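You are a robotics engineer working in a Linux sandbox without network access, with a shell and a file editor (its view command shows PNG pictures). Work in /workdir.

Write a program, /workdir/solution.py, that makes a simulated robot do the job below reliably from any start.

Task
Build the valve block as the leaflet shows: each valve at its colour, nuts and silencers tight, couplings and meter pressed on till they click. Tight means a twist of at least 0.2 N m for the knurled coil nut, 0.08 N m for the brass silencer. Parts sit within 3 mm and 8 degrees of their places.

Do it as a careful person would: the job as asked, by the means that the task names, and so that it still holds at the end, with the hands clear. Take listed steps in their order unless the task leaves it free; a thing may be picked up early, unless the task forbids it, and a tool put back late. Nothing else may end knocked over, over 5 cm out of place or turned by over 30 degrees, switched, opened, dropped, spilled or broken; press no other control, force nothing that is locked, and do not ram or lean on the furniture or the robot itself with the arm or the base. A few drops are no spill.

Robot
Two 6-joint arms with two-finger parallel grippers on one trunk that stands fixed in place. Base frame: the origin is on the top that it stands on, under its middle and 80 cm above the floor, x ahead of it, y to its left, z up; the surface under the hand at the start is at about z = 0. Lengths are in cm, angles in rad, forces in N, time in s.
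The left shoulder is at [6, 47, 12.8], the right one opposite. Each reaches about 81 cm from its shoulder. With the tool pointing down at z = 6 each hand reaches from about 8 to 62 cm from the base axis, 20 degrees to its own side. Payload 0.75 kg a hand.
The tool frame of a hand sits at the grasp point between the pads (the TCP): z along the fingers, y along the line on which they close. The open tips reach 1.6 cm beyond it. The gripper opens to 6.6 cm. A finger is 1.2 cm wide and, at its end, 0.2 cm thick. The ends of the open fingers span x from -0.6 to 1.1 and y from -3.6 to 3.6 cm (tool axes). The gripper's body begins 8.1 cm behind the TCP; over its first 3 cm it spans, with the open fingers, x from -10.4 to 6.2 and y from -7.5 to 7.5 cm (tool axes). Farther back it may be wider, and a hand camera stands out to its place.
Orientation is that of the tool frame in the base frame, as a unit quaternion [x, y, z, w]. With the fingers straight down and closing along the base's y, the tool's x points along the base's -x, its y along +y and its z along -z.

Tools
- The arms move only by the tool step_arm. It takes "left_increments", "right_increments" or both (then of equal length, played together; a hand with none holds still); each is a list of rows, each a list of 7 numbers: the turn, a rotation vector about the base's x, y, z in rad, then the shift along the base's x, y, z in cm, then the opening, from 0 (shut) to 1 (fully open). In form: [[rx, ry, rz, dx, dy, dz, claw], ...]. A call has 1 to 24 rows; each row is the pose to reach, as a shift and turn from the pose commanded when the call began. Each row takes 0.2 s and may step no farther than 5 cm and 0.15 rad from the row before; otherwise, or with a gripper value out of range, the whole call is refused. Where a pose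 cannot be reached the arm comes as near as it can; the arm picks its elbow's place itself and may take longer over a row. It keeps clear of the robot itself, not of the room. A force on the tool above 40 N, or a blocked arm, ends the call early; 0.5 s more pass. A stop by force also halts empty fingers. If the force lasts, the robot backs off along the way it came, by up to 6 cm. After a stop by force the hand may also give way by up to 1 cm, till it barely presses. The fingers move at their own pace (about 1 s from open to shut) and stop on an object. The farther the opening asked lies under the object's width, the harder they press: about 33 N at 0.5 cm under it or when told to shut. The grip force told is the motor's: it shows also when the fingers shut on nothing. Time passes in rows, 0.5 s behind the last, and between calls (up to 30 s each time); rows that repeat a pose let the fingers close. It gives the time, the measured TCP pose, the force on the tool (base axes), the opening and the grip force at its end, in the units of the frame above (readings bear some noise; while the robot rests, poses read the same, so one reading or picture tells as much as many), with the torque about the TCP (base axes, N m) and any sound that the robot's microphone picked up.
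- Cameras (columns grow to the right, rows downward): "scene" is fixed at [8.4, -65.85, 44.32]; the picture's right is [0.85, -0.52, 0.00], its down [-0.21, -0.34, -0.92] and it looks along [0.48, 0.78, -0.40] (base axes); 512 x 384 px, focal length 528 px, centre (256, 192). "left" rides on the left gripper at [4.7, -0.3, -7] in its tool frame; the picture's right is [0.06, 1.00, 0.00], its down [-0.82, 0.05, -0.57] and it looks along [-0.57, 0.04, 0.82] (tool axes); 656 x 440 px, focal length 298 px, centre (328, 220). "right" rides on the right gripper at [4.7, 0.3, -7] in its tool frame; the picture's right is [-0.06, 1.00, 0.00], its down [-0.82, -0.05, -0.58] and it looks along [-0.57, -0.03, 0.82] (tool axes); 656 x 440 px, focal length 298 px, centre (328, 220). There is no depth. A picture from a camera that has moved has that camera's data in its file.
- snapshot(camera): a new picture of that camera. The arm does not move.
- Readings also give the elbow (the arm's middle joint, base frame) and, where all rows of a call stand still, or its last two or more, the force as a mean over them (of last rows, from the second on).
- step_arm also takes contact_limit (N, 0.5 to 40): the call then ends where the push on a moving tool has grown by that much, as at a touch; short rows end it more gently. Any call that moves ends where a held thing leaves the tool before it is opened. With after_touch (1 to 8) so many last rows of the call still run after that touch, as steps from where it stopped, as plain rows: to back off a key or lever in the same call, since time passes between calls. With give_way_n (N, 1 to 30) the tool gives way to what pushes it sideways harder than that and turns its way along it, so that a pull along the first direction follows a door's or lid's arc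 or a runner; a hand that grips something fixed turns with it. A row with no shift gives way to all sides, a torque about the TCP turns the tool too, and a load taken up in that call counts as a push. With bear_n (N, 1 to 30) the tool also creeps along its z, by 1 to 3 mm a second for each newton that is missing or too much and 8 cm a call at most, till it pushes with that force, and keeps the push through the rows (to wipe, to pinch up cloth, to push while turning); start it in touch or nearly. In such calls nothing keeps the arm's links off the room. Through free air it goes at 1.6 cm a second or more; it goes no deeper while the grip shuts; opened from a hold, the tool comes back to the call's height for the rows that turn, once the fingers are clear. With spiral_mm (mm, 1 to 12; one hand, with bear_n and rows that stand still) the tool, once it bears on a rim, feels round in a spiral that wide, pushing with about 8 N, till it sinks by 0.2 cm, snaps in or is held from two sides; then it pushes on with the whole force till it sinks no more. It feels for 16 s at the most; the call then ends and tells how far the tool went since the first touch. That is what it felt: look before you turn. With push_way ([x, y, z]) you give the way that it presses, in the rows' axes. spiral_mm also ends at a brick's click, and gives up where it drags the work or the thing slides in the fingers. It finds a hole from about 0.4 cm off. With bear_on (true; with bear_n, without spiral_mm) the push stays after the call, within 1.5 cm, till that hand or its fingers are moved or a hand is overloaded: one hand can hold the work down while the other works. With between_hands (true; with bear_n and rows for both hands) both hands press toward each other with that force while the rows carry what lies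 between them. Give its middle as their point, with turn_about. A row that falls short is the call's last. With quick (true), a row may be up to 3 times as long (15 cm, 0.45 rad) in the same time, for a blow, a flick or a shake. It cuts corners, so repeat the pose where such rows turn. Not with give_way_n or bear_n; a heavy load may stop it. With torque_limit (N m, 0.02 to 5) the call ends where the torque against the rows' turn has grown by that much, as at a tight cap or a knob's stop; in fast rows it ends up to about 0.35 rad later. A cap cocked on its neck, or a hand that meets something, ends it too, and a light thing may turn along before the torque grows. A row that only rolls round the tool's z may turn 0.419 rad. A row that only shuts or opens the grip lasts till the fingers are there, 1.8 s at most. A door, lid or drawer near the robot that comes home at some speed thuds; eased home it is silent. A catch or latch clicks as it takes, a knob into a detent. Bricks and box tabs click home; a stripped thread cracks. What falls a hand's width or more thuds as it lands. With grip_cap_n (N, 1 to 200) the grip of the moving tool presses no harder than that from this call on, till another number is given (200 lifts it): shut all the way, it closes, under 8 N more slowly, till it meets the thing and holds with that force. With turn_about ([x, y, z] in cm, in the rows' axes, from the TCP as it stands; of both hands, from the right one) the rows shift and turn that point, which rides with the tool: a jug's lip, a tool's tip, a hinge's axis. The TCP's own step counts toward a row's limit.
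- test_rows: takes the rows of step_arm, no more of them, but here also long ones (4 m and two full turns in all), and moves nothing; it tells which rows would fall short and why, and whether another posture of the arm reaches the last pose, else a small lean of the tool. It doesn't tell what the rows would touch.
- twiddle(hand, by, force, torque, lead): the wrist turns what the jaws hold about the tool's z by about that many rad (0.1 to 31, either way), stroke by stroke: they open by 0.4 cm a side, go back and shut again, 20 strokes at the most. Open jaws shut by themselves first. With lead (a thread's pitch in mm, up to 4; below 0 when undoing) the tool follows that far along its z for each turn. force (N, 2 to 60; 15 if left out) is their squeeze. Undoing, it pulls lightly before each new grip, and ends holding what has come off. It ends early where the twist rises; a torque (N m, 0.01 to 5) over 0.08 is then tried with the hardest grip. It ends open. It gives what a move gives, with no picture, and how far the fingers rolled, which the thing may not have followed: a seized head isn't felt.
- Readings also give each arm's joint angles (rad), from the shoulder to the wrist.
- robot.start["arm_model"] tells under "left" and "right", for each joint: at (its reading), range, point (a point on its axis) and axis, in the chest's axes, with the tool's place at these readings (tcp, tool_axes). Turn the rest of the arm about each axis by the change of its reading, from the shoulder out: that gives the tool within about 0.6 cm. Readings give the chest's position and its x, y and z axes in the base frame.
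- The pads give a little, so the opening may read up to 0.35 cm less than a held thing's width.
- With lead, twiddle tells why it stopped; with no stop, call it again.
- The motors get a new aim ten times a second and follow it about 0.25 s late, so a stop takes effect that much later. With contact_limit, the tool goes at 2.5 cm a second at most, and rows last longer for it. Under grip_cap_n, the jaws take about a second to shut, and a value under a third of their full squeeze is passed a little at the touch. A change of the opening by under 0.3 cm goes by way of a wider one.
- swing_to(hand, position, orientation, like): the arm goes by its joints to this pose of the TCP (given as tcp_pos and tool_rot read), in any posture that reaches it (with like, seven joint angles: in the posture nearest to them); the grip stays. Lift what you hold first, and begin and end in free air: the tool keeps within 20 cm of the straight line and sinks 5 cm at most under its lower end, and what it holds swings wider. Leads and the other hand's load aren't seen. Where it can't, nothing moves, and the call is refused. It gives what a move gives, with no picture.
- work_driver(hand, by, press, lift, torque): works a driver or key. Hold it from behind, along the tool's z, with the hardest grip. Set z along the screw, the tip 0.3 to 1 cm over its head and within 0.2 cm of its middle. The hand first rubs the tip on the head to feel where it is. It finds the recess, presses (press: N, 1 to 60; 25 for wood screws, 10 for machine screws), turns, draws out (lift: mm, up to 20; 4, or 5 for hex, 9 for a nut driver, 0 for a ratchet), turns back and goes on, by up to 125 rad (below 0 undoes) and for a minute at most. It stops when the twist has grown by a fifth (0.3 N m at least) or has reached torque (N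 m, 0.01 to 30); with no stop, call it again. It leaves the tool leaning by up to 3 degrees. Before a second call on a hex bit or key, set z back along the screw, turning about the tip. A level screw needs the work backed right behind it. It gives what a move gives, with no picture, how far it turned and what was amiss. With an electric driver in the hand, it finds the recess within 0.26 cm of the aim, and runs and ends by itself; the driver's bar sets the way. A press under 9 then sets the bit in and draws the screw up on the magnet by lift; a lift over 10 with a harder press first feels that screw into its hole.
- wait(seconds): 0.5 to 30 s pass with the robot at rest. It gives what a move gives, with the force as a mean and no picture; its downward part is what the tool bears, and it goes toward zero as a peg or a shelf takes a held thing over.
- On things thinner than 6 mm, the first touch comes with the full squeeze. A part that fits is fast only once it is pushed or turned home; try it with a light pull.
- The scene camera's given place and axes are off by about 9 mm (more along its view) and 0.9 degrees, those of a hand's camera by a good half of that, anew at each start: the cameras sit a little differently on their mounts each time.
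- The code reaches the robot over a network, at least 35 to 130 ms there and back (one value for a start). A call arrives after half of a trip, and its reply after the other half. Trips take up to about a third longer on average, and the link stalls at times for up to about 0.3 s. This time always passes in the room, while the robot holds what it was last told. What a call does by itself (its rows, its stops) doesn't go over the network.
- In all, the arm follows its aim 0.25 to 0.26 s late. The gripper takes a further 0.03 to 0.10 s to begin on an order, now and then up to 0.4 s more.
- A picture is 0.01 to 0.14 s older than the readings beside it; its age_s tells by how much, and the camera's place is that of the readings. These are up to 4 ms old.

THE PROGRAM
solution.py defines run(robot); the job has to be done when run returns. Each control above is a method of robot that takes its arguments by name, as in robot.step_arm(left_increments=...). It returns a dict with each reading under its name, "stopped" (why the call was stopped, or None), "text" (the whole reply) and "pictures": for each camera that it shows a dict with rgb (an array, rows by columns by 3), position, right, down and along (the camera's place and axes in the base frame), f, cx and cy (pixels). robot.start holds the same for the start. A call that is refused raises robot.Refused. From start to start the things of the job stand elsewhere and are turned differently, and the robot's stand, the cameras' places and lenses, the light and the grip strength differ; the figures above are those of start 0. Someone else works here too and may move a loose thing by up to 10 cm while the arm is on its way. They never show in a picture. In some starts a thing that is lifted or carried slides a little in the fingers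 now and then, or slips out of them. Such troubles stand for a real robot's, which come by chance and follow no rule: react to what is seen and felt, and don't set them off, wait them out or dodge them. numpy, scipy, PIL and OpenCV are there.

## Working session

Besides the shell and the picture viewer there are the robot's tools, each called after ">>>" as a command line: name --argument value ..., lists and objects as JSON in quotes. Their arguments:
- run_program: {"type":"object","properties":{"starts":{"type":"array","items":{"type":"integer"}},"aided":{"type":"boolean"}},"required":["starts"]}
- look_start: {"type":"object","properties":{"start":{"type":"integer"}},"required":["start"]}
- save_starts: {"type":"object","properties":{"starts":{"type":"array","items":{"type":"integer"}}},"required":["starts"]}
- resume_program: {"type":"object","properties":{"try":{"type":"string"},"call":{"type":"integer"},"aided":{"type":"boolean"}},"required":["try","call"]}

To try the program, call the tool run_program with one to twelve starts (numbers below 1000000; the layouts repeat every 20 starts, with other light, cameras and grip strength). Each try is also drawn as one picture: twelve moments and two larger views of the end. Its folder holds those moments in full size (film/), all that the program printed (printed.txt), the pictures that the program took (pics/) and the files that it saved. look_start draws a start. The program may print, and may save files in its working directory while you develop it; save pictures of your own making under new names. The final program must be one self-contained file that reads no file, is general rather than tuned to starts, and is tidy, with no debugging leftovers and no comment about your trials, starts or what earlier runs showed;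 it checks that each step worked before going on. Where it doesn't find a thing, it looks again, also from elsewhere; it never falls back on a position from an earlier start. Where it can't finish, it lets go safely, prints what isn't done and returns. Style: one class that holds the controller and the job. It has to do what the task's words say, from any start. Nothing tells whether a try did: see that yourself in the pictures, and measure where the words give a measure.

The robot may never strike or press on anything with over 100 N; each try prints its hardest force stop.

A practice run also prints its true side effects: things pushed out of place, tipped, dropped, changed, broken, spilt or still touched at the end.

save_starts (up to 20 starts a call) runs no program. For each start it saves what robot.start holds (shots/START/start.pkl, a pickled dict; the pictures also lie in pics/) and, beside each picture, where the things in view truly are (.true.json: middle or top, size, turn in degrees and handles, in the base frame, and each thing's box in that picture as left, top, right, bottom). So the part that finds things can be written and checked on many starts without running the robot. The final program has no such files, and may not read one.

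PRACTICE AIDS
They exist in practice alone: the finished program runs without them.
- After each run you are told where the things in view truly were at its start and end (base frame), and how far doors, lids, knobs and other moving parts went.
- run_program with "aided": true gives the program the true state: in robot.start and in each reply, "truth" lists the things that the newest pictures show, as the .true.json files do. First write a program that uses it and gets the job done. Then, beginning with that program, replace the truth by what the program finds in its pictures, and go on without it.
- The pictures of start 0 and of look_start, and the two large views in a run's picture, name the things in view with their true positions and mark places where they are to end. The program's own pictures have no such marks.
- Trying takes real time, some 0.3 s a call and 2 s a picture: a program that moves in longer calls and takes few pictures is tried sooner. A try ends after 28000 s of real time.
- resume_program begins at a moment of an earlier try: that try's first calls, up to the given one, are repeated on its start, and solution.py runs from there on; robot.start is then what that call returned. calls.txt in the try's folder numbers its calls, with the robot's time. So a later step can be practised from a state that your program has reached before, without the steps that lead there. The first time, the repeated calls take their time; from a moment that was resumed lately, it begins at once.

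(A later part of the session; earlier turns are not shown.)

```bash
cd /workdir && cat src/c_arm.py src/d_models.py
```

```text
# ---------------------------------------------------------------- arm kinematics

JOINTS = [0, 1, 3, 4, 5, 6]
WRIST = np.array([0.0, 0.0, -20.0])   # in tool axes
REACH, EASY_REACH = 60.1, 58.8   # from the shoulder to the wrist, with the elbow still a little bent


def arm_of(start, name):
    """The joint axes of an arm, from the robot's own description."""
    model = start["arm_model"][name]
    chest = pose(Rotation.from_matrix(np.transpose(start["chest axes"])).as_matrix(), start["chest position"])
    axes = np.array(model["axis"], float)[JOINTS] @ chest[:3, :3].T
    tool = pose(Rotation.from_matrix(np.transpose(model["tool_axes"])).as_matrix(), model["tcp"])
    return SimpleNamespace(home=np.array(model["at"])[JOINTS], limits=np.array(model["range"])[JOINTS],
                           axes=axes / norm(axes, axis=1)[:, None], tool=chest @ tool,
                           points=apply(chest, np.array(model["point"])[JOINTS]))


def forward(arm, angles):
    """The tool's pose and the twist of the tool for each radian of each joint."""
    frame, axes, points = np.eye(4), [], []
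    for axis, point, angle in zip(arm.axes, arm.points, angles - arm.home):
        axes.append(frame[:3, :3] @ axis)
        points.append(apply(frame, point))
        turn = cv2.Rodrigues(axis * angle)[0]
        frame = frame @ pose(turn, point - turn @ point)
    frame = frame @ arm.tool
    return frame, np.c_[axes, np.cross(axes, frame[:3, 3] - points)].T


def inverse(arm, frame, angles):
    """The joint angles for a pose, nearest to the given ones; None where there are none."""
    for _ in range(40):
        now, jacobian = forward(arm, angles)
        error = twist(now, frame)
        if np.abs(error).max() < 1e-4:
            return angles
        step = np.linalg.lstsq(jacobian, error, rcond=None)[0]
        angles = angles + step * min(1, 0.5 / np.abs(step).max())
    return None


def wrist_offset(arm, tool):
    return apply(tool, WRIST) - arm.points[1]


def stretch(arm, tool):
    return norm(wrist_offset(arm, tool))


def leaned(arm, tool):
    """A pose that is barely out of reach, leant about the finger tips toward the shoulder; any other as it is."""
    wrist, pivot = wrist_offset(arm, tool), at(*apply(tool, 2 * UP))
    axis = np.cross(tool[:3, 2], wrist / norm(wrist))
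    angle = (norm(wrist) - REACH + 0.08) / (2 - WRIST[2]) / norm(axis)
    return pivot @ pose(axis / norm(axis) * angle) @ inv(pivot) @ tool if 0 < angle < 3.5 * DEG else tool


def posture(arm, tool):
    """The joint angles for a pose with the elbow up; None where it is out of reach."""
    wrist, home = wrist_offset(arm, tool), wrist_offset(arm, arm.tool)
    if norm(wrist) > REACH:
        return None
    seed = arm.home.copy()
    seed[0] += np.arctan2(np.cross(home, wrist)[2], home[:2] @ wrist[:2]) * arm.axes[0, 2]
    turned, jacobian = forward(arm, seed)
    seed[5] += twist(turned, tool)[:3] @ jacobian[:3, 5]
    return inverse(arm, tool, seed)


# ---------------------------------------------------------------- the things of the job

TIPS, PADS = 1.55, 1.0   # where the fingers end and where they hold, along the tool's z
FULL_OPENING = 6.6


def corners_of(model):
    return np.vstack([shape.points for shape in model])


def box(x0, x1, y0, y1, z0, z1, **looks):
    return body(rectangle(x0, x1, y0, y1, z0), rectangle(x0, x1, y0, y1, z1), **looks)


def cylinder(radius, z0, z1, x=0.0, y=0.0, corners=28, **looks):
    return body(ring(radius, z0, x, y, corners), ring(radius, z1, x, y, corners), **looks)


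def bore(radius, height, x=0.0, tint="dark"):
    """Both mouths of a hole that runs through a part."""
    return [face(ring(radius, height, x), tint), face(ring(radius, 0, x)[::-1], tint)]


def fingers(width):
    """The two fingers in tool axes."""
    wedge = [[0.89, -0.01, 1.53], [-0.1, -0.01, 1.53], [0.89, 0.16, 1.53], [-0.1, 0.16, 1.53],
             [-2.53, 0.68, -5.07], [2.57, 0.68, -5.07], [2.18, 3.17, -5.07], [-0.73, 3.17, -5.07]]
    knuckle = [ring(0.8, y, 2.27, -4.97, 12)[:, [0, 2, 1]] for y in (0.4, 2.9)]
    root = [[x, y, z] for x, z in ((2.6, -5), (-2.4, -4.6), (2.6, -6), (-2.4, -7)) for y in (0.6, 3.6)]
    return [body((np.array(points) + [0, width / 2, 0]) * [1, side, 1], tint="dark", weight=weight)
            for side in (-1, 1) for points, weight in ((wedge, 1), (np.vstack(knuckle), 0), (root, 0))]


def solid(model, extra=np.zeros((0, 3))):
    """The bodies of a model, merged for measuring gaps."""
    bodies = [shape for shape in model if shape.planes is not None]
    return SimpleNamespace(points=np.vstack([corners_of(bodies), extra]),
                           planes=np.vstack([shape.planes for shape in bodies]),
                           firsts=np.cumsum([0] + [len(shape.planes) for shape in bodies[:-1]]))


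@cache
def gripper(width):
    """Fingers, camera and housing as a solid in tool axes."""
    model = fingers(width)
    edges = [np.linspace(wedge.points[:4], wedge.points[[5, 4, 6, 7]], 10).reshape(-1, 3) for wedge in model[::3]]
    edges += [np.linspace((x, -7.5, -8.1), (x, 7.5, -8.1), 8) for x in (-10.4, 6.2)]
    camera = placed([box(-2.1, 2.1, -2.1, 2.1, -2.3, 0)], pose((0, -35 * DEG, 0), (4.7, 0, -7)))
    return solid(model + camera + [box(-10.4, 6.2, -7.5, 7.5, -11.1, -8.1)], np.vstack(edges))


def gap(moving, frame, fixed):
    """About how far a solid at this pose is from another; below zero where they overlap."""
    def distance(points, other):
        return np.maximum.reduceat(other.planes[:, :3] @ points.T + other.planes[:, 3:], other.firsts).min()

    return min(distance(apply(frame, moving.points), fixed), distance(apply(inv(frame), fixed.points), moving))


def plate(height, tint):
    """The shape that gaskets and valves share; x points to the dowel hole."""
    corners = [(1.7, 1.25), (-1.7, 1.25), (-1.7, -1.25), (1.7, -1.25)]
    rim = np.vstack([ring(0.35, 0, x, y, 16)[np.arange(4 * k, 4 * k + 5) % 16] for k, (x, y) in enumerate(corners)])
    return [body(rim, rim + UP * height, tint=tint), *bore(0.425, height), *bore(0.27, height, 1.36)]


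def valve(tint):
    button = body(*(ring(0.4, x, 0.9)[:, ::-1] for x in (-2.05, -2.3)), tint="dark", weight=0.3)
    return plate(2.6, tint) + [button]


def kind_of(name, hue, model, width, tips, steady, torque=0.0, pitch=0.0, **marks):
    """A kind of part.

    The finger tips hold it at `tips` above its foot. Let go at a tilt of up to `steady` degrees, it drops
    back on its foot. A threaded part has the torque that makes it tight and the pitch of its thread.
    Brass in the hand's shadow has too little colour, so close-ups also try a model that takes any edge.
    """
    corners = corners_of(model)
    marks = {"round": True, "keyed": False, "clicks": False, "spins": (0,), **marks}
    close_ups = [model] + [[shape._replace(tint="any") for shape in model]] * (hue == "brass")
    painted = corners_of([shape for shape in model if shape.tint == hue] or model)
    return SimpleNamespace(name=name, hue=hue, model=model, close_ups=close_ups, solid=solid(model), corners=corners,
                           painted=painted, middle=UP * corners[:, 2].max() / 2, width=width, tips=tips,
                           steady=steady * DEG, torque=torque, pitch=pitch, **marks)


SLIM = 2.0   # a part that is less wide doesn't stand on its head, and its size in a picture tells little
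COLOUR_PLACES = {"blue": 6.0, "red": -6.0, "yellow": 0.0}
GASKET = kind_of("gasket", "green", plate(0.6, "green"), 3.2, -0.15, 50, round=False, keyed=True)
VALVES = {tint: kind_of(tint + " valve", tint, valve(tint), 3.2, 0.9, 35, round=False, keyed=True)
          for tint in COLOUR_PLACES}
COIL = kind_of("coil", "grey", [cylinder(1.48, 0.03, 2.57), face(ring(1.46, 2.58), weight=0.3),
                                face(ring(1.46, 0.02)[::-1], weight=0.3), *bore(0.425, 2.58)], 3.0, 0.9, 42)
NUT = kind_of("nut", "grey", [cylinder(1.265, 0.48, 1.44, weight=0.5), cylinder(0.78, 0, 0.48, weight=0.5),
                              face(ring(1.25, 1.45)), face(ring(1.255, 0.48)[::-1], weight=0.3),
                              face(ring(0.76, 0)[::-1], weight=0.5), *bore(0.425, 1.45, tint="any")],
              2.6, 0.45, 42, torque=0.2, pitch=0.125)
COUPLING = kind_of("coupling", "blue", [cylinder(0.79, 1.5, 2.57, tint="blue"), cylinder(0.75, 0, 1.5, weight=0.2),
                                        *bore(0.29, 2.58)], 1.55, 1.0, 20, clicks=True)
SILENCER = kind_of("silencer", "brass", [body(ring(0.83, 0.9), ring(0.635, 2.8), ring(0.54, 2.95), tint="brass"),
                                         cylinder(0.93, 0, 0.9, corners=6, tint="brass"),
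                                         face(ring(0.93, 0.9, corners=6), weight=0.3)],
                   1.6, 1.2, 22, torque=0.08, pitch=0.09, spins=(0, 20, 40))
METER = kind_of("meter", "grey", [cylinder(1.98, 1.4, 3.28, tint="dark"),
                                  cylinder(0.95, 0, 1.4, tint="brass", weight=0.5),
                                  face(ring(1.83, 3.29), "light", 2)], 3.95, 1.7, 15, keyed=True, clicks=True)

# The leaflet's steps in their order: the kind, the place of its foot, and the top of the peg that it goes over.
STUD_TOP, DOWEL_TOP, NIPPLE_TOP, PORT_TOP = 7.02, 1.16, 1.42, 0.81
Seat = namedtuple("Seat", "kind place peg")
SEATS = [*(Seat(GASKET, (0, y, 0), STUD_TOP) for y in COLOUR_PLACES.values()),
         *(Seat(VALVES[tint], (0, y, 0.6), STUD_TOP) for tint, y in COLOUR_PLACES.items()),
         *(Seat(COIL, (0, y, 3.2), STUD_TOP) for y in COLOUR_PLACES.values()),
         *(Seat(NUT, (0, y, 5.8), STUD_TOP) for y in COLOUR_PLACES.values()),
         *(Seat(COUPLING, (-4.6, y, 0.3), NIPPLE_TOP) for y in COLOUR_PLACES.values()),
         *(Seat(SILENCER, (x, -11.8, 0), PORT_TOP) for x in (1.1, -4.1)),
         Seat(METER, (-1.5, 11.8, 0.3), NIPPLE_TOP)]

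# What parts may rest on, as x0, x1, y0, y1 and the height of the top.
BLOCK, RACK = (-5.98, 2.98, -13.94, 13.94, 0), (9.8, 14.4, 9.5, 29.5, -1.5)
MAT, BOARD, TABLE = (-10.5, 15.5, -30, 30, -2.2), (-11.2, 32, -70, 41, -3.1), (-99, 99, -99, 99, -4.5)
MARK_X = -2.8


def outside(surface, points):
    x, y = np.transpose(points)[:2]
    return np.max([surface[0] - x, x - surface[1], surface[2] - y, y - surface[3]], 0)


def manifold():
    """The base of the valve block. Its frame, on the top face at the middle stud, is the job's frame."""
    model = [box(*BLOCK, -2.12, weight=0.05), face(rectangle(*BLOCK), weight=0.2)]
    for tint, y in COLOUR_PLACES.items():
        model += [face(rectangle(MARK_X - 0.25, MARK_X + 0.25, y - 1.5, y + 1.5, 0.01), tint),
                  face(rectangle(-1.93, -0.39, y - 2.1, y + 2.1, -6.01)[:, ::-1], tint),
                  body(ring(0.39, 0, 0, y), ring(0.39, STUD_TOP - 0.1, 0, y), ring(0.29, STUD_TOP, 0, y), weight=0.5),
                  cylinder(0.24, 0, DOWEL_TOP, 1.4, y, weight=0.5)]
    for kind, (x, y, _), peg in SEATS:
        if kind.clicks:
            model += [cylinder(0.69, 0, 0.3, x, y, 6, tint="brass"),
                      body(ring(0.32, 0.3, x, y), ring(0.32, 1.21, x, y), ring(0.21, peg, x, y), tint="brass")]
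        elif kind is SILENCER:
            model.append(cylinder(0.385, 0, peg, x, y, tint="brass"))
    return model
```

```bash
cd /workdir && cat src/e_find.py
```

```text
# ---------------------------------------------------------------- finding things

CLOSE_REACHES = 14, 8, 4, 3, 2   # how many pixels from the model edges are sought in a close-up, round by round
# A hue is red less green and green less blue, as shares of the brightness, and how far from these it may lie.
HUES = {"grey": (0, 0, 0.075), "green": (-0.21, 0.147, 0.16), "red": (0.45, 0.027, 0.25),
        "yellow": (0.092, 0.343, 0.15), "blue": (-0.17, -0.23, 0.22), "brass": (0.15, 0.17, 0.09),
        "bench": (0.058, 0.072, 0.075)}


def colour_map(image, tint):
    """How surely each pixel has a mark's colour, from 0 to 1. This needs no white balance."""
    red, green, blue = np.moveaxis(image / (image.sum(2, keepdims=True) + 30), 2, 0)
    excess = {"red": (red - green - 0.15) / 0.1, "yellow": (np.minimum(red, green) - blue - 0.14) / 0.1,
              "blue": (blue - red - 0.1) / 0.1}
    return excess[tint].clip(0, 1)


def find_manifold(view, camera, model):
    """Fits the manifold wherever a red, a yellow and a blue patch lie in a row, as its marks do."""
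    patches = {}
    for tint in COLOUR_PLACES:
        pixels = (colour_map(view.image, tint) > 0.4) & ~view.hidden
        _, _, sizes, middles = cv2.connectedComponentsWithStats(pixels.astype(np.uint8))
        patches[tint] = middles[(sizes[:, 4] > 20) & (sizes[:, 4] < 2500)]
    guesses = []
    for ends in ((red, blue) for red in patches["red"] for blue in patches["blue"]):
        rays = np.c_[(ends - view.centre) / view.focal, np.ones(2)] @ camera[:3, :3].T
        rays /= -rays[:, 2:]
        row = rays[1] - rays[0]
        middle = camera[:3, 3] + rays.mean(0) * (COLOUR_PLACES["blue"] - COLOUR_PLACES["red"]) / norm(row)
        gaps = norm(patches["yellow"] - project(view, apply(inv(camera), middle)), axis=1)
        if -2 < middle[2] < 10 and np.any(gaps < 0.12 * norm(ends[1] - ends[0])):
            marks = at(*middle, np.arctan2(row[1], row[0]) - np.pi / 2)
            guesses += [marks @ pose((0, lean, 0)) @ offset
                        for offset in (at(-MARK_X), at(6, 0, 1.1)) for lean in (0, -4 * DEG, 4 * DEG)]
    best, least = None, 0.64
    for guess in guesses:
        found = fit([(view, inv(camera), view.hidden)], model, guess, [0.1] * 3 + [3] * 3, (14, 8, 4, 2))
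        if found.score > least and found.count > 200:
            best, least = found.pose, found.score
        if least > 0.75:
            break
    return best


def track_manifold(view, model):
    """Fits the manifold near the place where a view is expected to show it."""
    def from_start(start):
        found = fit([(view, inv(view.camera), view.hidden)], model, start, [1 * DEG] * 3 + [0.5] * 3, (12, 6, 3, 2))
        found.score *= found.count > 120
        return found

    found = from_start(np.eye(4))
    if found.count > 80 and (found.score < 0.64 or norm(found.pose[:2, 3]) > 0.4):
        found = max(found, *(from_start(at(*start)) for start in ring(0.9, 0, corners=8)), key=SCORE)
    return found.pose if found.score > 0.55 else None


def in_sight(view, points):
    """The pixels of those points that a view shows."""
    seen = apply(inv(view.camera), points)
    pixels = project(view, seen).round().astype(int)
    pixels = pixels[(seen[:, 2] > 1) & np.all((pixels >= 0) & (pixels < view.image.shape[1::-1]), 1)]
    return pixels[~view.hidden[pixels[:, 1], pixels[:, 0]]]


def colours_at(view, points):
    columns, rows = in_sight(view, points).T
    return view.image[rows, columns]


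def likeness(view, hue, pixels):
    """How surely these pixels have a hue, from 0 to 1."""
    colours = cv2.remap(view.image, pixels.astype(np.float32), None, cv2.INTER_LINEAR) / view.hand.white
    shares = -np.diff(colours, axis=2) / (colours.sum(2, keepdims=True) + 15)
    return np.clip(2.2 * (1 - np.hypot(*(shares[..., k] - HUES[hue][k] for k in (0, 1))) / HUES[hue][2]), 0, 1)


def sampled(picture, pixels):
    return cv2.remap(picture.astype(np.float32), pixels, None, cv2.INTER_NEAREST)


def roughness(view):
    """How surely there are edges round each pixel, from 0 to 1."""
    brightness = np.log(view.image.mean(2) + 20)
    return (np.abs(cv2.Laplacian(cv2.GaussianBlur(brightness, (0, 0), 1), -1)) * 120 - 0.5).clip(0, 1)


def spots(views, kind, scene, middle, size):
    """The places where the views show a patch of a kind's hue and size, best first.

    On the grey top of the manifold, a grey part shows by its edges instead.
    """
    cell, sums, corners = 0.2, 0, kind.painted
    grid = np.dstack(np.meshgrid(*(np.arange(-side / 2, side / 2, cell) + mid for side, mid in zip(size, middle))))
    floor = np.where(outside(BLOCK, grid).T < 0, BLOCK[4], MAT[4]) - 0.3
    grid = np.dstack([grid, floor + (corners[:, 2].max() + corners[:, 2].mean()) / 2]).astype(np.float32)
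    for view in views:
        seen = cv2.transform(grid, inv(view.camera)[:3])
        pixels = project(view, seen).astype(np.float32)
        known = [shape for shape in scene if kind.hue in ("grey", shape.tint)]
        clear, sure = ~silhouette(view, known, inv(view.camera), 4), likeness(view, kind.hue, pixels)
        if kind.hue == "grey":
            top = cv2.erode(silhouette(view, scene[1:2], inv(view.camera)).astype(np.uint8), np.ones((9, 9))) > 0
            top &= ~silhouette(view, scene[2:], inv(view.camera), 5)
            clear, sure = clear | top, np.where(sampled(top, pixels), sampled(roughness(view), pixels), sure)
        weight = sampled(clear & ~view.hidden, pixels) / np.sum(seen ** 2, 2) ** 3
        sums = sums + np.array([sure * weight, weight])
    share = sums[0] / np.maximum(sums[1], 1e-20)
    radius = norm(corners[:, :2], axis=1).max() / cell
    response = cv2.GaussianBlur(share, (0, 0), 0.6 * radius) - cv2.GaussianBlur(share, (0, 0), 1.5 * radius)
    peaks = (response == cv2.dilate(response, np.ones((2 * int(radius) + 1,) * 2))) & (response > 0.22)
    return grid[peaks][np.argsort(-response[peaks])].astype(float)


def attitudes(kind):
    """The turns in which a kind may lie: first the likely ones, then the rest."""
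    def turned(count, *tilts):
        return [at(yaw=k * 2 * np.pi / count) @ pose(np.array(tilt) * DEG) for tilt in tilts for k in range(count)]

    if not kind.round:
        return turned(24, (0, 0, 0)), turned(20, (90, 0, 0), (-90, 0, 0), (0, 90, 0), (0, -90, 0))
    standing = [at(yaw=yaw * DEG) for yaw in kind.spins]
    inverted = turned(1, (0, 180, 0)) if kind.width > SLIM else []
    return standing, turned(8, (0, 22, 0)) + turned(20, (0, 50, 0), (0, 90, 0)) + inverted


def foot_of(kind, frame):
    return apply(frame, kind.corners)[:, 2].min()


def rested(view, kind, frame, level):
    """Slides a part along the line of sight till it rests on a level."""
    ray = apply(frame, kind.middle) - view.camera[:3, 3]
    return at(*ray * (level - foot_of(kind, frame)) / ray[2]) @ frame


def snapped(view, kind, frame, span):
    """Shifts a part across the picture, by up to span, to where it meets the most edges; gives their share too."""
    seen = inv(view.camera) @ frame
    edges = outline(view, kind.model, seen, view.hidden)
    if len(edges.points) < 12:
        return 0.0, frame
    scale = view.focal / apply(seen, kind.middle)[2]
    shifts = np.mgrid[-span:span:11j, -span:span:11j].reshape(2, -1).T
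    pixels = project(view, apply(seen, edges.points[::2]))[:, None] + shifts * scale
    inner, outer = (cv2.remap(view.image, (pixels + side * edges.normals[::2, None]).astype(np.float32), None,
                              cv2.INTER_LINEAR, borderMode=cv2.BORDER_REPLICATE) for side in (-1.5, 1.5))
    strength = edge_strength(inner - outer, edges.tints[::2]).clip(0)
    shares = edges.weights[::2] @ (strength / (strength + 12)) / edges.weights[::2].sum()
    return shares.max(), at(*view.camera[:3, :2] @ shifts[shares.argmax()]) @ frame


def collar_on_top(view, seen):
    """How clearly a nut shows a step on the face that should be its plain top; seen is its pose in the camera."""
    if seen[:3, 2] @ seen[:3, 3] > -0.45 * norm(seen[:3, 3]):
        return 0
    pixels = project(view, apply(seen, [ring(radius, 1.45) for radius in np.linspace(0.65, 1.1, 6)])).astype(np.float32)
    brightness = np.log(cv2.remap(view.image, pixels, None, cv2.INTER_LINEAR).mean(2) + 20)
    return max(0, np.quantile(np.ptp(brightness, axis=0) * sampled(~view.hidden, pixels).all(0), 0.7) - 0.14)


def merit_of(view, kind, found):
    """Rates a fit by its edges, and by the kind's hue lying inside its outline and not round it."""
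    seen = inv(view.camera) @ found.pose
    scale = view.focal / apply(seen, kind.middle)[2]
    steps = np.arange(-36, 37) * scale / 10
    pixels = (np.dstack(np.meshgrid(steps, steps)) + project(view, apply(seen, kind.middle))).astype(np.float32)
    patch = SimpleNamespace(image=pixels, focal=view.focal * 10 / scale,
                            centre=(view.centre - pixels[0, 0]) * 10 / scale)
    clear = sampled(~view.hidden, pixels)
    hue = likeness(view, kind.hue, pixels) * clear
    inside = silhouette(patch, [face(kind.painted)], seen)
    around = silhouette(patch, kind.model, seen, 5) & ~silhouette(patch, kind.model, seen, 1)
    filled = hue[inside].sum() / (clear[inside].sum() + 1)
    spilt = 0.04 if kind.hue == "grey" and found.level == BLOCK[4] else hue[around].sum() / (hue[inside].sum() + 1)
    return found.score * min(1, 0.2 + filled) / (1 + 5 * spilt + 4 * found.inverted)


def fit_resting(view, kind, guess, level, reaches, model=None):
    """Fits a part that rests on a level. From close by, its size corrects the height a little."""
    guess = rested(view, kind, guess, level)
    found = fit([(view, inv(view.camera), view.hidden)], model or kind.model, guess, [0.06, 0.06, 0.2, 0.3, 0.3, 0.03],
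                reaches, axes=pose(guess[:3, :3].T, kind.middle))
    found.level = level
    found.inverted = collar_on_top(view, inv(view.camera) @ found.pose) if kind is NUT else 0
    found.merit = merit_of(view, kind, found)
    return found


def identify(view, kind, spot, levels, thorough=True):
    """The best fit of a kind at a spot. Other attitudes are tried where the upright one leaves doubt."""
    reach = round(view.focal / norm(spot - view.camera[:3, 3]) * 0.15) + 2
    patch = at(z=-(kind.painted[:, 2].max() + kind.painted[:, 2].min()) / 2)

    def best_of(guesses, span, keep):
        starts = [(*snapped(view, kind, rested(view, kind, guess, level), span), level)
                  for guess, level in product(guesses, levels)]
        starts = sorted(starts, key=lambda start: -start[0])[:keep]
        fits = [fit_resting(view, kind, guess, level, (reach, 3)) for _, guess, level in starts]
        fits += [fit_resting(view, kind, found.pose @ pose((np.pi, 0, 0), UP * 1.92), found.level, (reach, 3))
                 for found in fits if found.inverted > 0.05]
        fits.sort(key=lambda found: -found.merit)
        return max((fit_resting(view, kind, found.pose, found.level, (3, 2)) for found in fits[:3]), key=MERIT)

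    def polished(best):
        for _ in range(3):
            middle = at(*apply(best.pose, kind.middle))
            nudges = [pose(step * 13 * DEG) for step in np.r_[np.eye(3), -np.eye(3), np.zeros((1, 3))]]
            other = best_of([middle @ nudge @ inv(middle) @ best.pose for nudge in nudges], 0.3, 5)
            if other.merit < best.merit + 0.02:
                break
            best = other
        return best

    likely, unlikely = ([at(*spot) @ turn @ patch for turn in turns] for turns in attitudes(kind))
    best = best_of(likely, 0.45, 6)
    if thorough and best.merit < 0.85:
        best = polished(best)
    if thorough and best.merit < 0.7:
        other = polished(best_of(unlikely, 0.6, 12))
        if other.merit > best.merit + 0.04:
            best = other
    return best


def recognise(view, kind, frame, level):
    """The fit of a part that still lies as it is known to, or None. Edges will do here, as glare can spoil the hue."""
    found = fit_resting(view, kind, snapped(view, kind, frame, 0.8)[1], level, (8, 4, 3, 2))
    found.merit = max(found.merit, 0.85 * found.score / (1 + 4 * found.inverted))
    return found if found.merit > 0.52 else None


def close_up(view, kind, frame, level):
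    """The fit of a part that should be between the open fingers, at about this pose."""
    for starts in (np.zeros((1, 3)), np.vstack([np.zeros(3), ring(0.6, 0, corners=6)])):
        found = max((fit_resting(view, kind, at(*start) @ frame @ at(yaw=spin * DEG), level, CLOSE_REACHES, model)
                     for start, spin, model in product(starts, kind.spins, kind.close_ups)), key=SCORE)
        if found.score > 0.55:
            break
    return found
```

```bash
cd /workdir && cat src/f_job.py
```

```text
# ---------------------------------------------------------------- the controller and the job

PLAY = np.array([0.3, 1.5, 0.5, 0.4, 0.45, 0.4]) * DEG   # command that a joint's friction takes up when it turns back
STIFFNESS = 22   # the newtons with which a hand presses for each cm that it is kept from its command
BLOCKED = 15   # the push from below that friction alone doesn't explain
CLEAR = 8.8   # the height at which the hand and its load pass over everything
STANDOFF = 5.5   # how far the hand stays back for a close look at a part
STROKE = 2.85   # how far the wrist rolls to either side to turn a threaded part
IDLE_TORQUE = 0.035   # the share of the wrist's own friction in its torque reading

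# Where the hands look at the bench from: x, y to the hand's own side, and the pitch in degrees.
SURVEYS = [[(20, 28, 0), (31, 32, 0), (41, 30, 12), (38, 12, 15), (29, 10, 0), (19, 9, 0)],
           [(14, 20, -12), (24, 44, 0), (36, 42, 10), (34, 22, 0), (33, 4, 22), (24, 3, 0), (15, 8, -10)]]
# How the hands look at the manifold to calibrate: yaw, pitch and roll in degrees, and the distance.
CALIBRATION = [(0, 0, 0, 24), (0, 28, 0, 23), (0, 10, -25, 26), (-55, 0, 0, 23), (-100, 28, 0, 28),
               (-25, 15, 0, 27), (20, 15, -10, 25), (-75, 15, 0, 26)]


class Setback(Exception):
    """A step didn't work out, so the part has to be looked for again."""


class ValveBlockJob:
    """Calibrates both arms on the manifold, then fetches, fits and checks one part after the other."""

    def __init__(self, robot):
        self.robot = robot
        self.reply = robot.start
        self.base = np.eye(4)   # the robot's base in the manifold's frame
        self.bench = np.eye(4)   # the mat and what is round it, in the robot's base frame
        self.scene = manifold()   # with the parts that are on it
        self.seats = list(SEATS)   # those that are still to be filled
        self.loose = []   # the parts on the bench, in the robot's base frame
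        self.ruled_out = []   # the places on the bench that have proved to be no part or no free spot
        self.failed_grips = []   # the tool's poses in which picking up didn't work, in the robot's base frame
        self.at_seat = False   # whether the present part may have got onto its peg
        self.clicked = False
        self.hands = [self.new_hand("left", 1), self.new_hand("right", -1)]

    def new_hand(self, name, side):
        start = self.robot.start
        arm = arm_of(start, name)
        tool = self.read_pose(name)
        angles = inverse(arm, tool, arm.home)
        mount = inv(tool) @ self.camera_pose(start["pictures"][name])
        return SimpleNamespace(name=name, side=side, arm=arm, angles=angles, aim=angles, slack=np.zeros(6),
                               opening=FULL_OPENING, mount=mount, camera=mount, white=np.ones(3), errors=np.zeros(12),
                               sightings=[], held=None, parked=False)

    # ------------------------------------------------------------ readings

    def read_pose(self, name):
        return pose(Rotation.from_quat(self.reply[name + "_tool_rot"]).as_matrix(), self.reply[name + "_tcp_pos"])

    @staticmethod
    def camera_pose(picture):
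        axes = np.transpose([picture["right"], picture["down"], picture["along"]])
        return pose(Rotation.from_matrix(axes).as_matrix(), picture["position"])

    def width(self, hand):
        return self.reply[hand.name + "_grip_width"]

    def twisting(self, hand):
        """The torque that a hand puts on what it screws down."""
        return self.reply[hand.name + "_moment"][2] - IDLE_TORQUE

    def push(self, hand):
        """The force against the hand from below."""
        return self.reply[hand.name + "_ft_force"][2]

    def listen(self, reply):
        self.clicked |= "snap" in str(reply.get("heard"))

    def note_pose(self, hand, tool, near):
        angles = inverse(hand.arm, tool, near)
        angles = near if angles is None else angles
        hand.slack = (hand.slack - (angles - hand.angles)).clip(-PLAY / 2, PLAY / 2)
        hand.angles = angles

    def tool(self, hand, angles=None):
        """Where the hand truly is, in the manifold's frame."""
        angles = hand.angles if angles is None else angles
        return self.base @ forward(hand.arm, angles + hand.errors[:6])[0] @ pose(hand.errors[6:9], hand.errors[9:])

    def angles_for(self, hand, tool):
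        """The readings at which the hand has this pose, or None if it can't take it."""
        flange = inv(self.base) @ tool @ inv(pose(hand.errors[6:9], hand.errors[9:]))
        angles = posture(hand.arm, leaned(hand.arm, flange))
        if angles is None:
            return None
        angles = wrapped(angles - hand.errors[:6])
        low, high = hand.arm.limits.T
        return angles if np.all((angles > low + 0.06) & (angles < high - 0.06)) else None

    def reaches(self, hand, *tools):
        return all(self.angles_for(hand, tool) is not None for tool in tools)

    # ------------------------------------------------------------ moving

    def step(self, hand, rows, **options):
        """Plays twists of the commanded pose; tells whether all of them ran."""
        rows = [[*map(float, row), hand.opening / FULL_OPENING] for row in rows]
        self.reply = self.robot.step_arm(**{hand.name + "_increments": rows}, **options)
        self.note_pose(hand, self.read_pose(hand.name), np.array(self.reply[hand.name + "_joint angles"])[JOINTS])
        self.listen(self.reply)
        ran = not self.reply["stopped"] and "out of reach" not in self.reply["text"]
        if not ran:
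            hand.aim, hand.slack = hand.angles, np.zeros(6)
        if hand.held and ("left the tool" in str(self.reply["stopped"]) or self.width(hand) < hand.held.width - 0.8):
            hand.held, self.loose = None, []
            raise Setback("it slipped out of the fingers")
        return ran

    def play(self, hand, aims, **options):
        """Commands these joint angles row by row; tells whether all rows ran."""
        for first in range(0, len(aims), 24):
            part = aims[first:first + 24]
            start = forward(hand.arm, hand.aim)[0]
            hand.slack, hand.aim = hand.slack + part[-1] - hand.aim, part[-1]
            if not self.step(hand, [twist(start, forward(hand.arm, aim)[0]) for aim in part], **options):
                return False
        return True

    def rows_to(self, hand, start, end, pace):
        """Eases from one set of joint angles to another, by at most pace cm a row."""
        span = twist(forward(hand.arm, start)[0], forward(hand.arm, end)[0])
        turn = max(norm(span[:3]), np.abs(end - start).max())
        count = int(np.ceil(max(norm(span[3:]) / pace, turn / min(0.125, 0.05 * pace), 0.3) * 1.1 + 0.6))
        while True:
            shares = np.cumsum(np.minimum(np.minimum(np.arange(1, count + 1), np.arange(count, 0, -1)), 2.5))
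            aims = [start + (end - start) * share / shares[-1] for share in shares]
            frames = [forward(hand.arm, aim)[0] for aim in [start] + aims]
            steps = np.array([twist(a, b) for a, b in zip(frames, frames[1:])])
            if norm(steps[:, :3], axis=1).max() < 0.14 and norm(steps[:, 3:], axis=1).max() < 4.7:
                return aims
            count += 1

    def move(self, hand, *goals, pace=4.0, **options):
        """Moves through joint readings; a joint that turns back first takes up its play."""
        aims, lead, slack = [], hand.aim - hand.angles, hand.slack
        for start, goal in zip([hand.angles, *goals], goals):
            needed = np.where(np.abs(goal - start) > 0.04 * DEG, np.sign(goal - start) * 0.45 * PLAY, slack)
            lead, slack = lead + needed - slack, needed
            aims += self.rows_to(hand, start + lead, goal + lead, pace)
        return self.play(hand, aims, **options)

    @staticmethod
    def shouldered(hand, angles, height):
        """These angles, with the hand lifted by the shoulder alone, which doesn't make it sway."""
        return angles + np.eye(6)[1] * height / forward(hand.arm, angles)[1][5, 1]

    def ease_off(self, hand):
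        """Lifts the command till the hand no longer presses down."""
        self.play(hand, [self.shouldered(hand, hand.aim, max(0, self.push(hand)) / STIFFNESS)])

    def reading_for(self, hand, tool):
        angles = self.angles_for(hand, tool)
        if angles is None:
            raise Setback("the hand can't take the pose")
        return angles

    def settle(self, hand, tool, across=0.15, along=0.15, tries=4):
        """Corrects the hand's pose till it is near enough; tells whether it got there."""
        goal = self.reading_for(hand, tool)
        for left in range(tries, -1, -1):
            error = twist(self.tool(hand), self.tool(hand, goal))
            if self.push(hand) > BLOCKED:
                self.ease_off(hand)
                return False
            if norm(error[3:5]) < across and abs(error[5]) < along and norm(error[:3]) < 1.2 * DEG:
                return True
            change = goal - hand.angles
            nearer = hand.angles + np.where(np.abs(change) > 0.1 * DEG, 0.8 * change, 0)
            if not left or not self.move(hand, nearer, nearer):
                return False

    def drawn_in(self, hand, tool):
        """The nearest pose toward the shoulder that the hand takes with ease."""
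        for _ in range(60):
            wrist = self.base[:3, :3] @ wrist_offset(hand.arm, inv(self.base) @ tool)
            if norm(wrist) < EASY_REACH:
                break
            tool = at(*-0.3 * wrist[:2] / norm(wrist[:2])) @ tool
        return tool

    @staticmethod
    def lowest(hand, tool):
        points = gripper(FULL_OPENING).points
        if hand.held:
            points = np.vstack([points, apply(hand.held.pose, hand.held.kind.corners)])
        return apply(tool, points)[:, 2].min()

    def overhead(self, hand, tool):
        return self.drawn_in(hand, raised(tool, max(0, CLEAR - self.lowest(hand, tool))))

    def lift(self, hand, height):
        """Takes the hand straight up."""
        tool, steps = self.tool(hand), np.linspace(0, height, int(height / 2.5) + 2)[1:]
        goals = [self.angles_for(hand, raised(tool, step)) for step in steps if step > 1.2]
        self.move(hand, self.shouldered(hand, hand.angles, 1.0), *(goal for goal in goals if goal is not None), pace=2)

    def travel(self, hand, tool):
        """Goes up, across and down to a pose, with the other hand out of the way."""
        for other in self.hands:
            if other is not hand and not other.parked:
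                self.park(other)
        hand.parked = False
        self.cross_to(hand, tool)

    def above(self, hand, angles):
        """The readings that put the hand clear of everything, over where it is at the given ones."""
        tool = self.tool(hand, angles)
        straight = self.angles_for(hand, self.overhead(hand, tool))
        return self.shouldered(hand, angles, max(0, CLEAR - self.lowest(hand, tool))) if straight is None else straight

    def cross_to(self, hand, tool):
        span, goals = twist(self.tool(hand), tool), [self.reading_for(hand, tool)]
        if norm(span[3:5]) > 2 or norm(span[:3]) > 20 * DEG:
            up, over = self.above(hand, hand.angles), self.above(hand, goals[0])
            halfway = (up + over) / 2
            sag = CLEAR - self.lowest(hand, self.tool(hand, halfway))
            goals = [up, *([self.shouldered(hand, halfway, sag + 0.5)] if sag > 0.5 else []), over, *goals]
        distinct = [goal for goal, after in zip(goals, goals[1:])
                    if min(norm(goal - after), norm(goal - hand.angles)) > 0.01]
        if not self.move(hand, *distinct, goals[-1]):
            raise Setback("the arm was stopped on its way")

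    def park(self, hand):
        self.cross_to(hand, self.base @ pointing((22, 38 * hand.side, 25)))
        hand.parked = True

    def set_fingers(self, hand, opening, rows=1):
        hand.opening = min(opening, FULL_OPENING)
        self.step(hand, np.zeros((rows, 6)))

    def bear(self, hand, force, rows=np.zeros((8, 6)), **options):
        """Pushes the hand along its fingers with a force."""
        self.step(hand, rows, bear_n=force, **options)
        hand.aim, hand.slack = hand.angles, np.zeros(6)

    @staticmethod
    def rolled(hand):
        """How far the last joint is told to roll, clockwise as seen from behind the hand."""
        return -hand.side * hand.aim[5]

    def roll(self, hand, by, pace, still=0, **options):
        """Rolls the last joint alone, by pace rad a row; tells whether it got there."""
        shares = [*np.linspace(0, 1, int(abs(by) / pace) + 2)[1:], *[1] * still]
        return self.play(hand, [hand.aim - np.eye(6)[5] * hand.side * by * share for share in shares], **options)

    # ------------------------------------------------------------ seeing

    def look(self, hand):
        """A picture of the hand's camera, taken at rest."""
        for _ in range(4):
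            before = forward(hand.arm, hand.angles)[0]
            reply = self.robot.snapshot(camera=hand.name)
            self.listen(reply)
            picture = reply["pictures"][hand.name]
            tool = self.camera_pose(picture) @ inv(hand.mount)
            self.note_pose(hand, tool, hand.angles)
            if norm(tool[:3, 3] - before[:3, 3]) < 0.13:
                break
        view = SimpleNamespace(image=cv2.GaussianBlur(picture["rgb"].astype(np.float32), (0, 0), 0.7),
                               focal=picture["f"], centre=np.array([picture["cx"], picture["cy"]]) - 0.5,
                               hand=hand, angles=hand.angles, width=self.width(hand), greys=np.zeros((0, 3)))
        self.frame_view(view)
        return view

    def frame_view(self, view):
        view.tool = self.tool(view.hand, view.angles)
        view.camera = view.tool @ view.hand.camera
        view.hidden = silhouette(view, fingers(view.width), inv(view.hand.camera), 4)

    def calibrate_camera(self, hand, views):
        """Finds the camera's true place on the hand from the fingers, which alone stay sharp in a mean of views."""
        mean = SimpleNamespace(**{**vars(views[0]), "image": np.mean([view.image for view in views], 0)})
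        fits = [fit([(mean, inv(hand.mount), None)], fingers(mean.width), np.eye(4), [0.5 * DEG] * 3 + [0.4] * 3,
                    (30, 15, 8, 4, 2), at(x, 0, z)) for x in (-0.6, 0, 0.6) for z in (-0.8, 0, 0.8)]
        hand.camera = inv(max(fits, key=SCORE).pose) @ hand.mount

    def calibrate_arms(self):
        """Fits the base's place and each arm's errors to all sightings of the manifold."""
        spread = np.r_[0.15 * DEG, 0.15 * DEG, 1, 30, 30, 30, np.tile([2 * DEG] * 6 + [0.3 * DEG] * 3 + [0.06] * 3, 2)]
        noise = np.array([0.25 * DEG] * 3 + [0.08] * 3)
        for tolerance in (100, 30, 8, 4, 4):
            level = np.r_[np.cross(UP, self.base[:3, 2])[:2], np.zeros(4)]
            information = np.diag(spread ** -2.0)
            pull = -information @ np.r_[level, self.hands[0].errors, self.hands[1].errors]
            for index, hand in enumerate(self.hands):
                for angles, seen in hand.sightings:
                    tool = self.tool(hand, angles)
                    slope = np.zeros((6, 30))
                    slope[:, :6] = np.eye(6)
                    slope[3:, :3] = np.cross(np.eye(3), tool[:3, 3]).T
                    joints = np.kron(np.eye(2), self.base[:3, :3]) @ forward(hand.arm, angles + hand.errors[:6])[1]
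                    slope[:, 6 + 12 * index:18 + 12 * index] = np.c_[joints, np.kron(np.eye(2), tool[:3, :3])]
                    slope, miss = slope / noise[:, None], twist(tool, seen) / noise
                    trust = 1 / (1 + (norm(miss) / tolerance) ** 2)
                    information += trust * slope.T @ slope
                    pull += trust * slope.T @ miss
            change = np.linalg.solve(information, pull)
            self.base = pose(change[:3], change[3:6]) @ self.base
            for hand, errors in zip(self.hands, change[6:].reshape(2, 12)):
                hand.errors = hand.errors + errors

    def sight_manifold(self, view, search=False):
        """Corrects a view's pose by the manifold in it; tells whether that could be seen."""
        block = track_manifold(view, self.scene) if view.hand.sightings else None
        if block is None and search:
            block = find_manifold(view, inv(self.base) @ view.camera, self.scene)
            if block is not None:
                if not any(hand.sightings for hand in self.hands):
                    self.base = inv(at(*block[:3, 3], yaw_of(block)))
                    self.frame_view(view)
                block = self.base @ block
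        if block is None:
            return False
        view.tool, view.camera = inv(block) @ view.tool, inv(block) @ view.camera
        return True

    def follow_manifold(self, view, search=False):
        """Shifts the job's frame to where a view shows the manifold, which stands loose on the mat."""
        expected = view.tool
        if not self.sight_manifold(view, search):
            return False
        turn = twist(expected, view.tool)[2]
        self.base = at(*view.tool[:3, 3], turn) @ at(*-expected[:3, 3]) @ self.base
        return True

    def survey(self, hand, stations):
        views = []
        for x, y, pitch in stations:
            self.travel(hand, self.drawn_in(hand, self.base @ pointing((x, y * hand.side, 23), 0, pitch * DEG)))
            views.append(self.look(hand))
        return views

    def view_of(self, hand, point, yaw, pitch, roll, distance):
        """A picture with a point in its middle; the angles are in degrees and mirrored for the right hand."""
        tool = pointing((0, 0, 0), yaw * hand.side * DEG, pitch * DEG, roll * hand.side * DEG)
        tool = at(*point - apply(tool, np.array([4.7, 0, -7]) + np.array([-0.2, 0, 0.98]) * distance)) @ tool
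        self.travel(hand, self.overhead(hand, raised(tool, max(0, 13.5 - tool[2, 3]))))
        return self.look(hand)

    def add_sighting(self, view):
        self.frame_view(view)
        if self.sight_manifold(view, search=True):
            view.hand.sightings.append((view.angles, view.tool))
            self.calibrate_arms()
            view.greys = colours_at(view, [(x, y, 0) for x in (-5.5, -3.5, -1.5, 2.4) for y in (-9, -3, 3, 9)])

    def calibrate(self):
        """Finds the manifold, and by it the errors of the arms and cameras. Gives the views that it took."""
        views = []
        for stations in SURVEYS:
            for hand in self.hands:
                fresh = self.survey(hand, stations)
                views += fresh
                self.calibrate_camera(hand, [view for view in views if view.hand is hand])
                for view in fresh[::-1]:
                    self.add_sighting(view)
            if any(hand.sightings for hand in self.hands):
                break
        else:
            raise Setback("the manifold isn't in sight")
        for hand in self.hands[::-1]:
            enough = len(hand.sightings) + 5
            for stance in CALIBRATION:
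                if len(hand.sightings) < enough:
                    views.append(self.view_of(hand, (-2, 0, 0), *stance))
                    self.add_sighting(views[-1])
            if len(hand.sightings) < 3:
                raise Setback(f"the {hand.name} camera doesn't show the manifold")
            greys = np.vstack([view.greys for view in views if view.hand is hand])
            greys = greys[greys.max(1) < 235]
            hand.white = np.median(greys / greys.mean(1, keepdims=True), 0)
        self.bench = inv(self.base)
        return views
```

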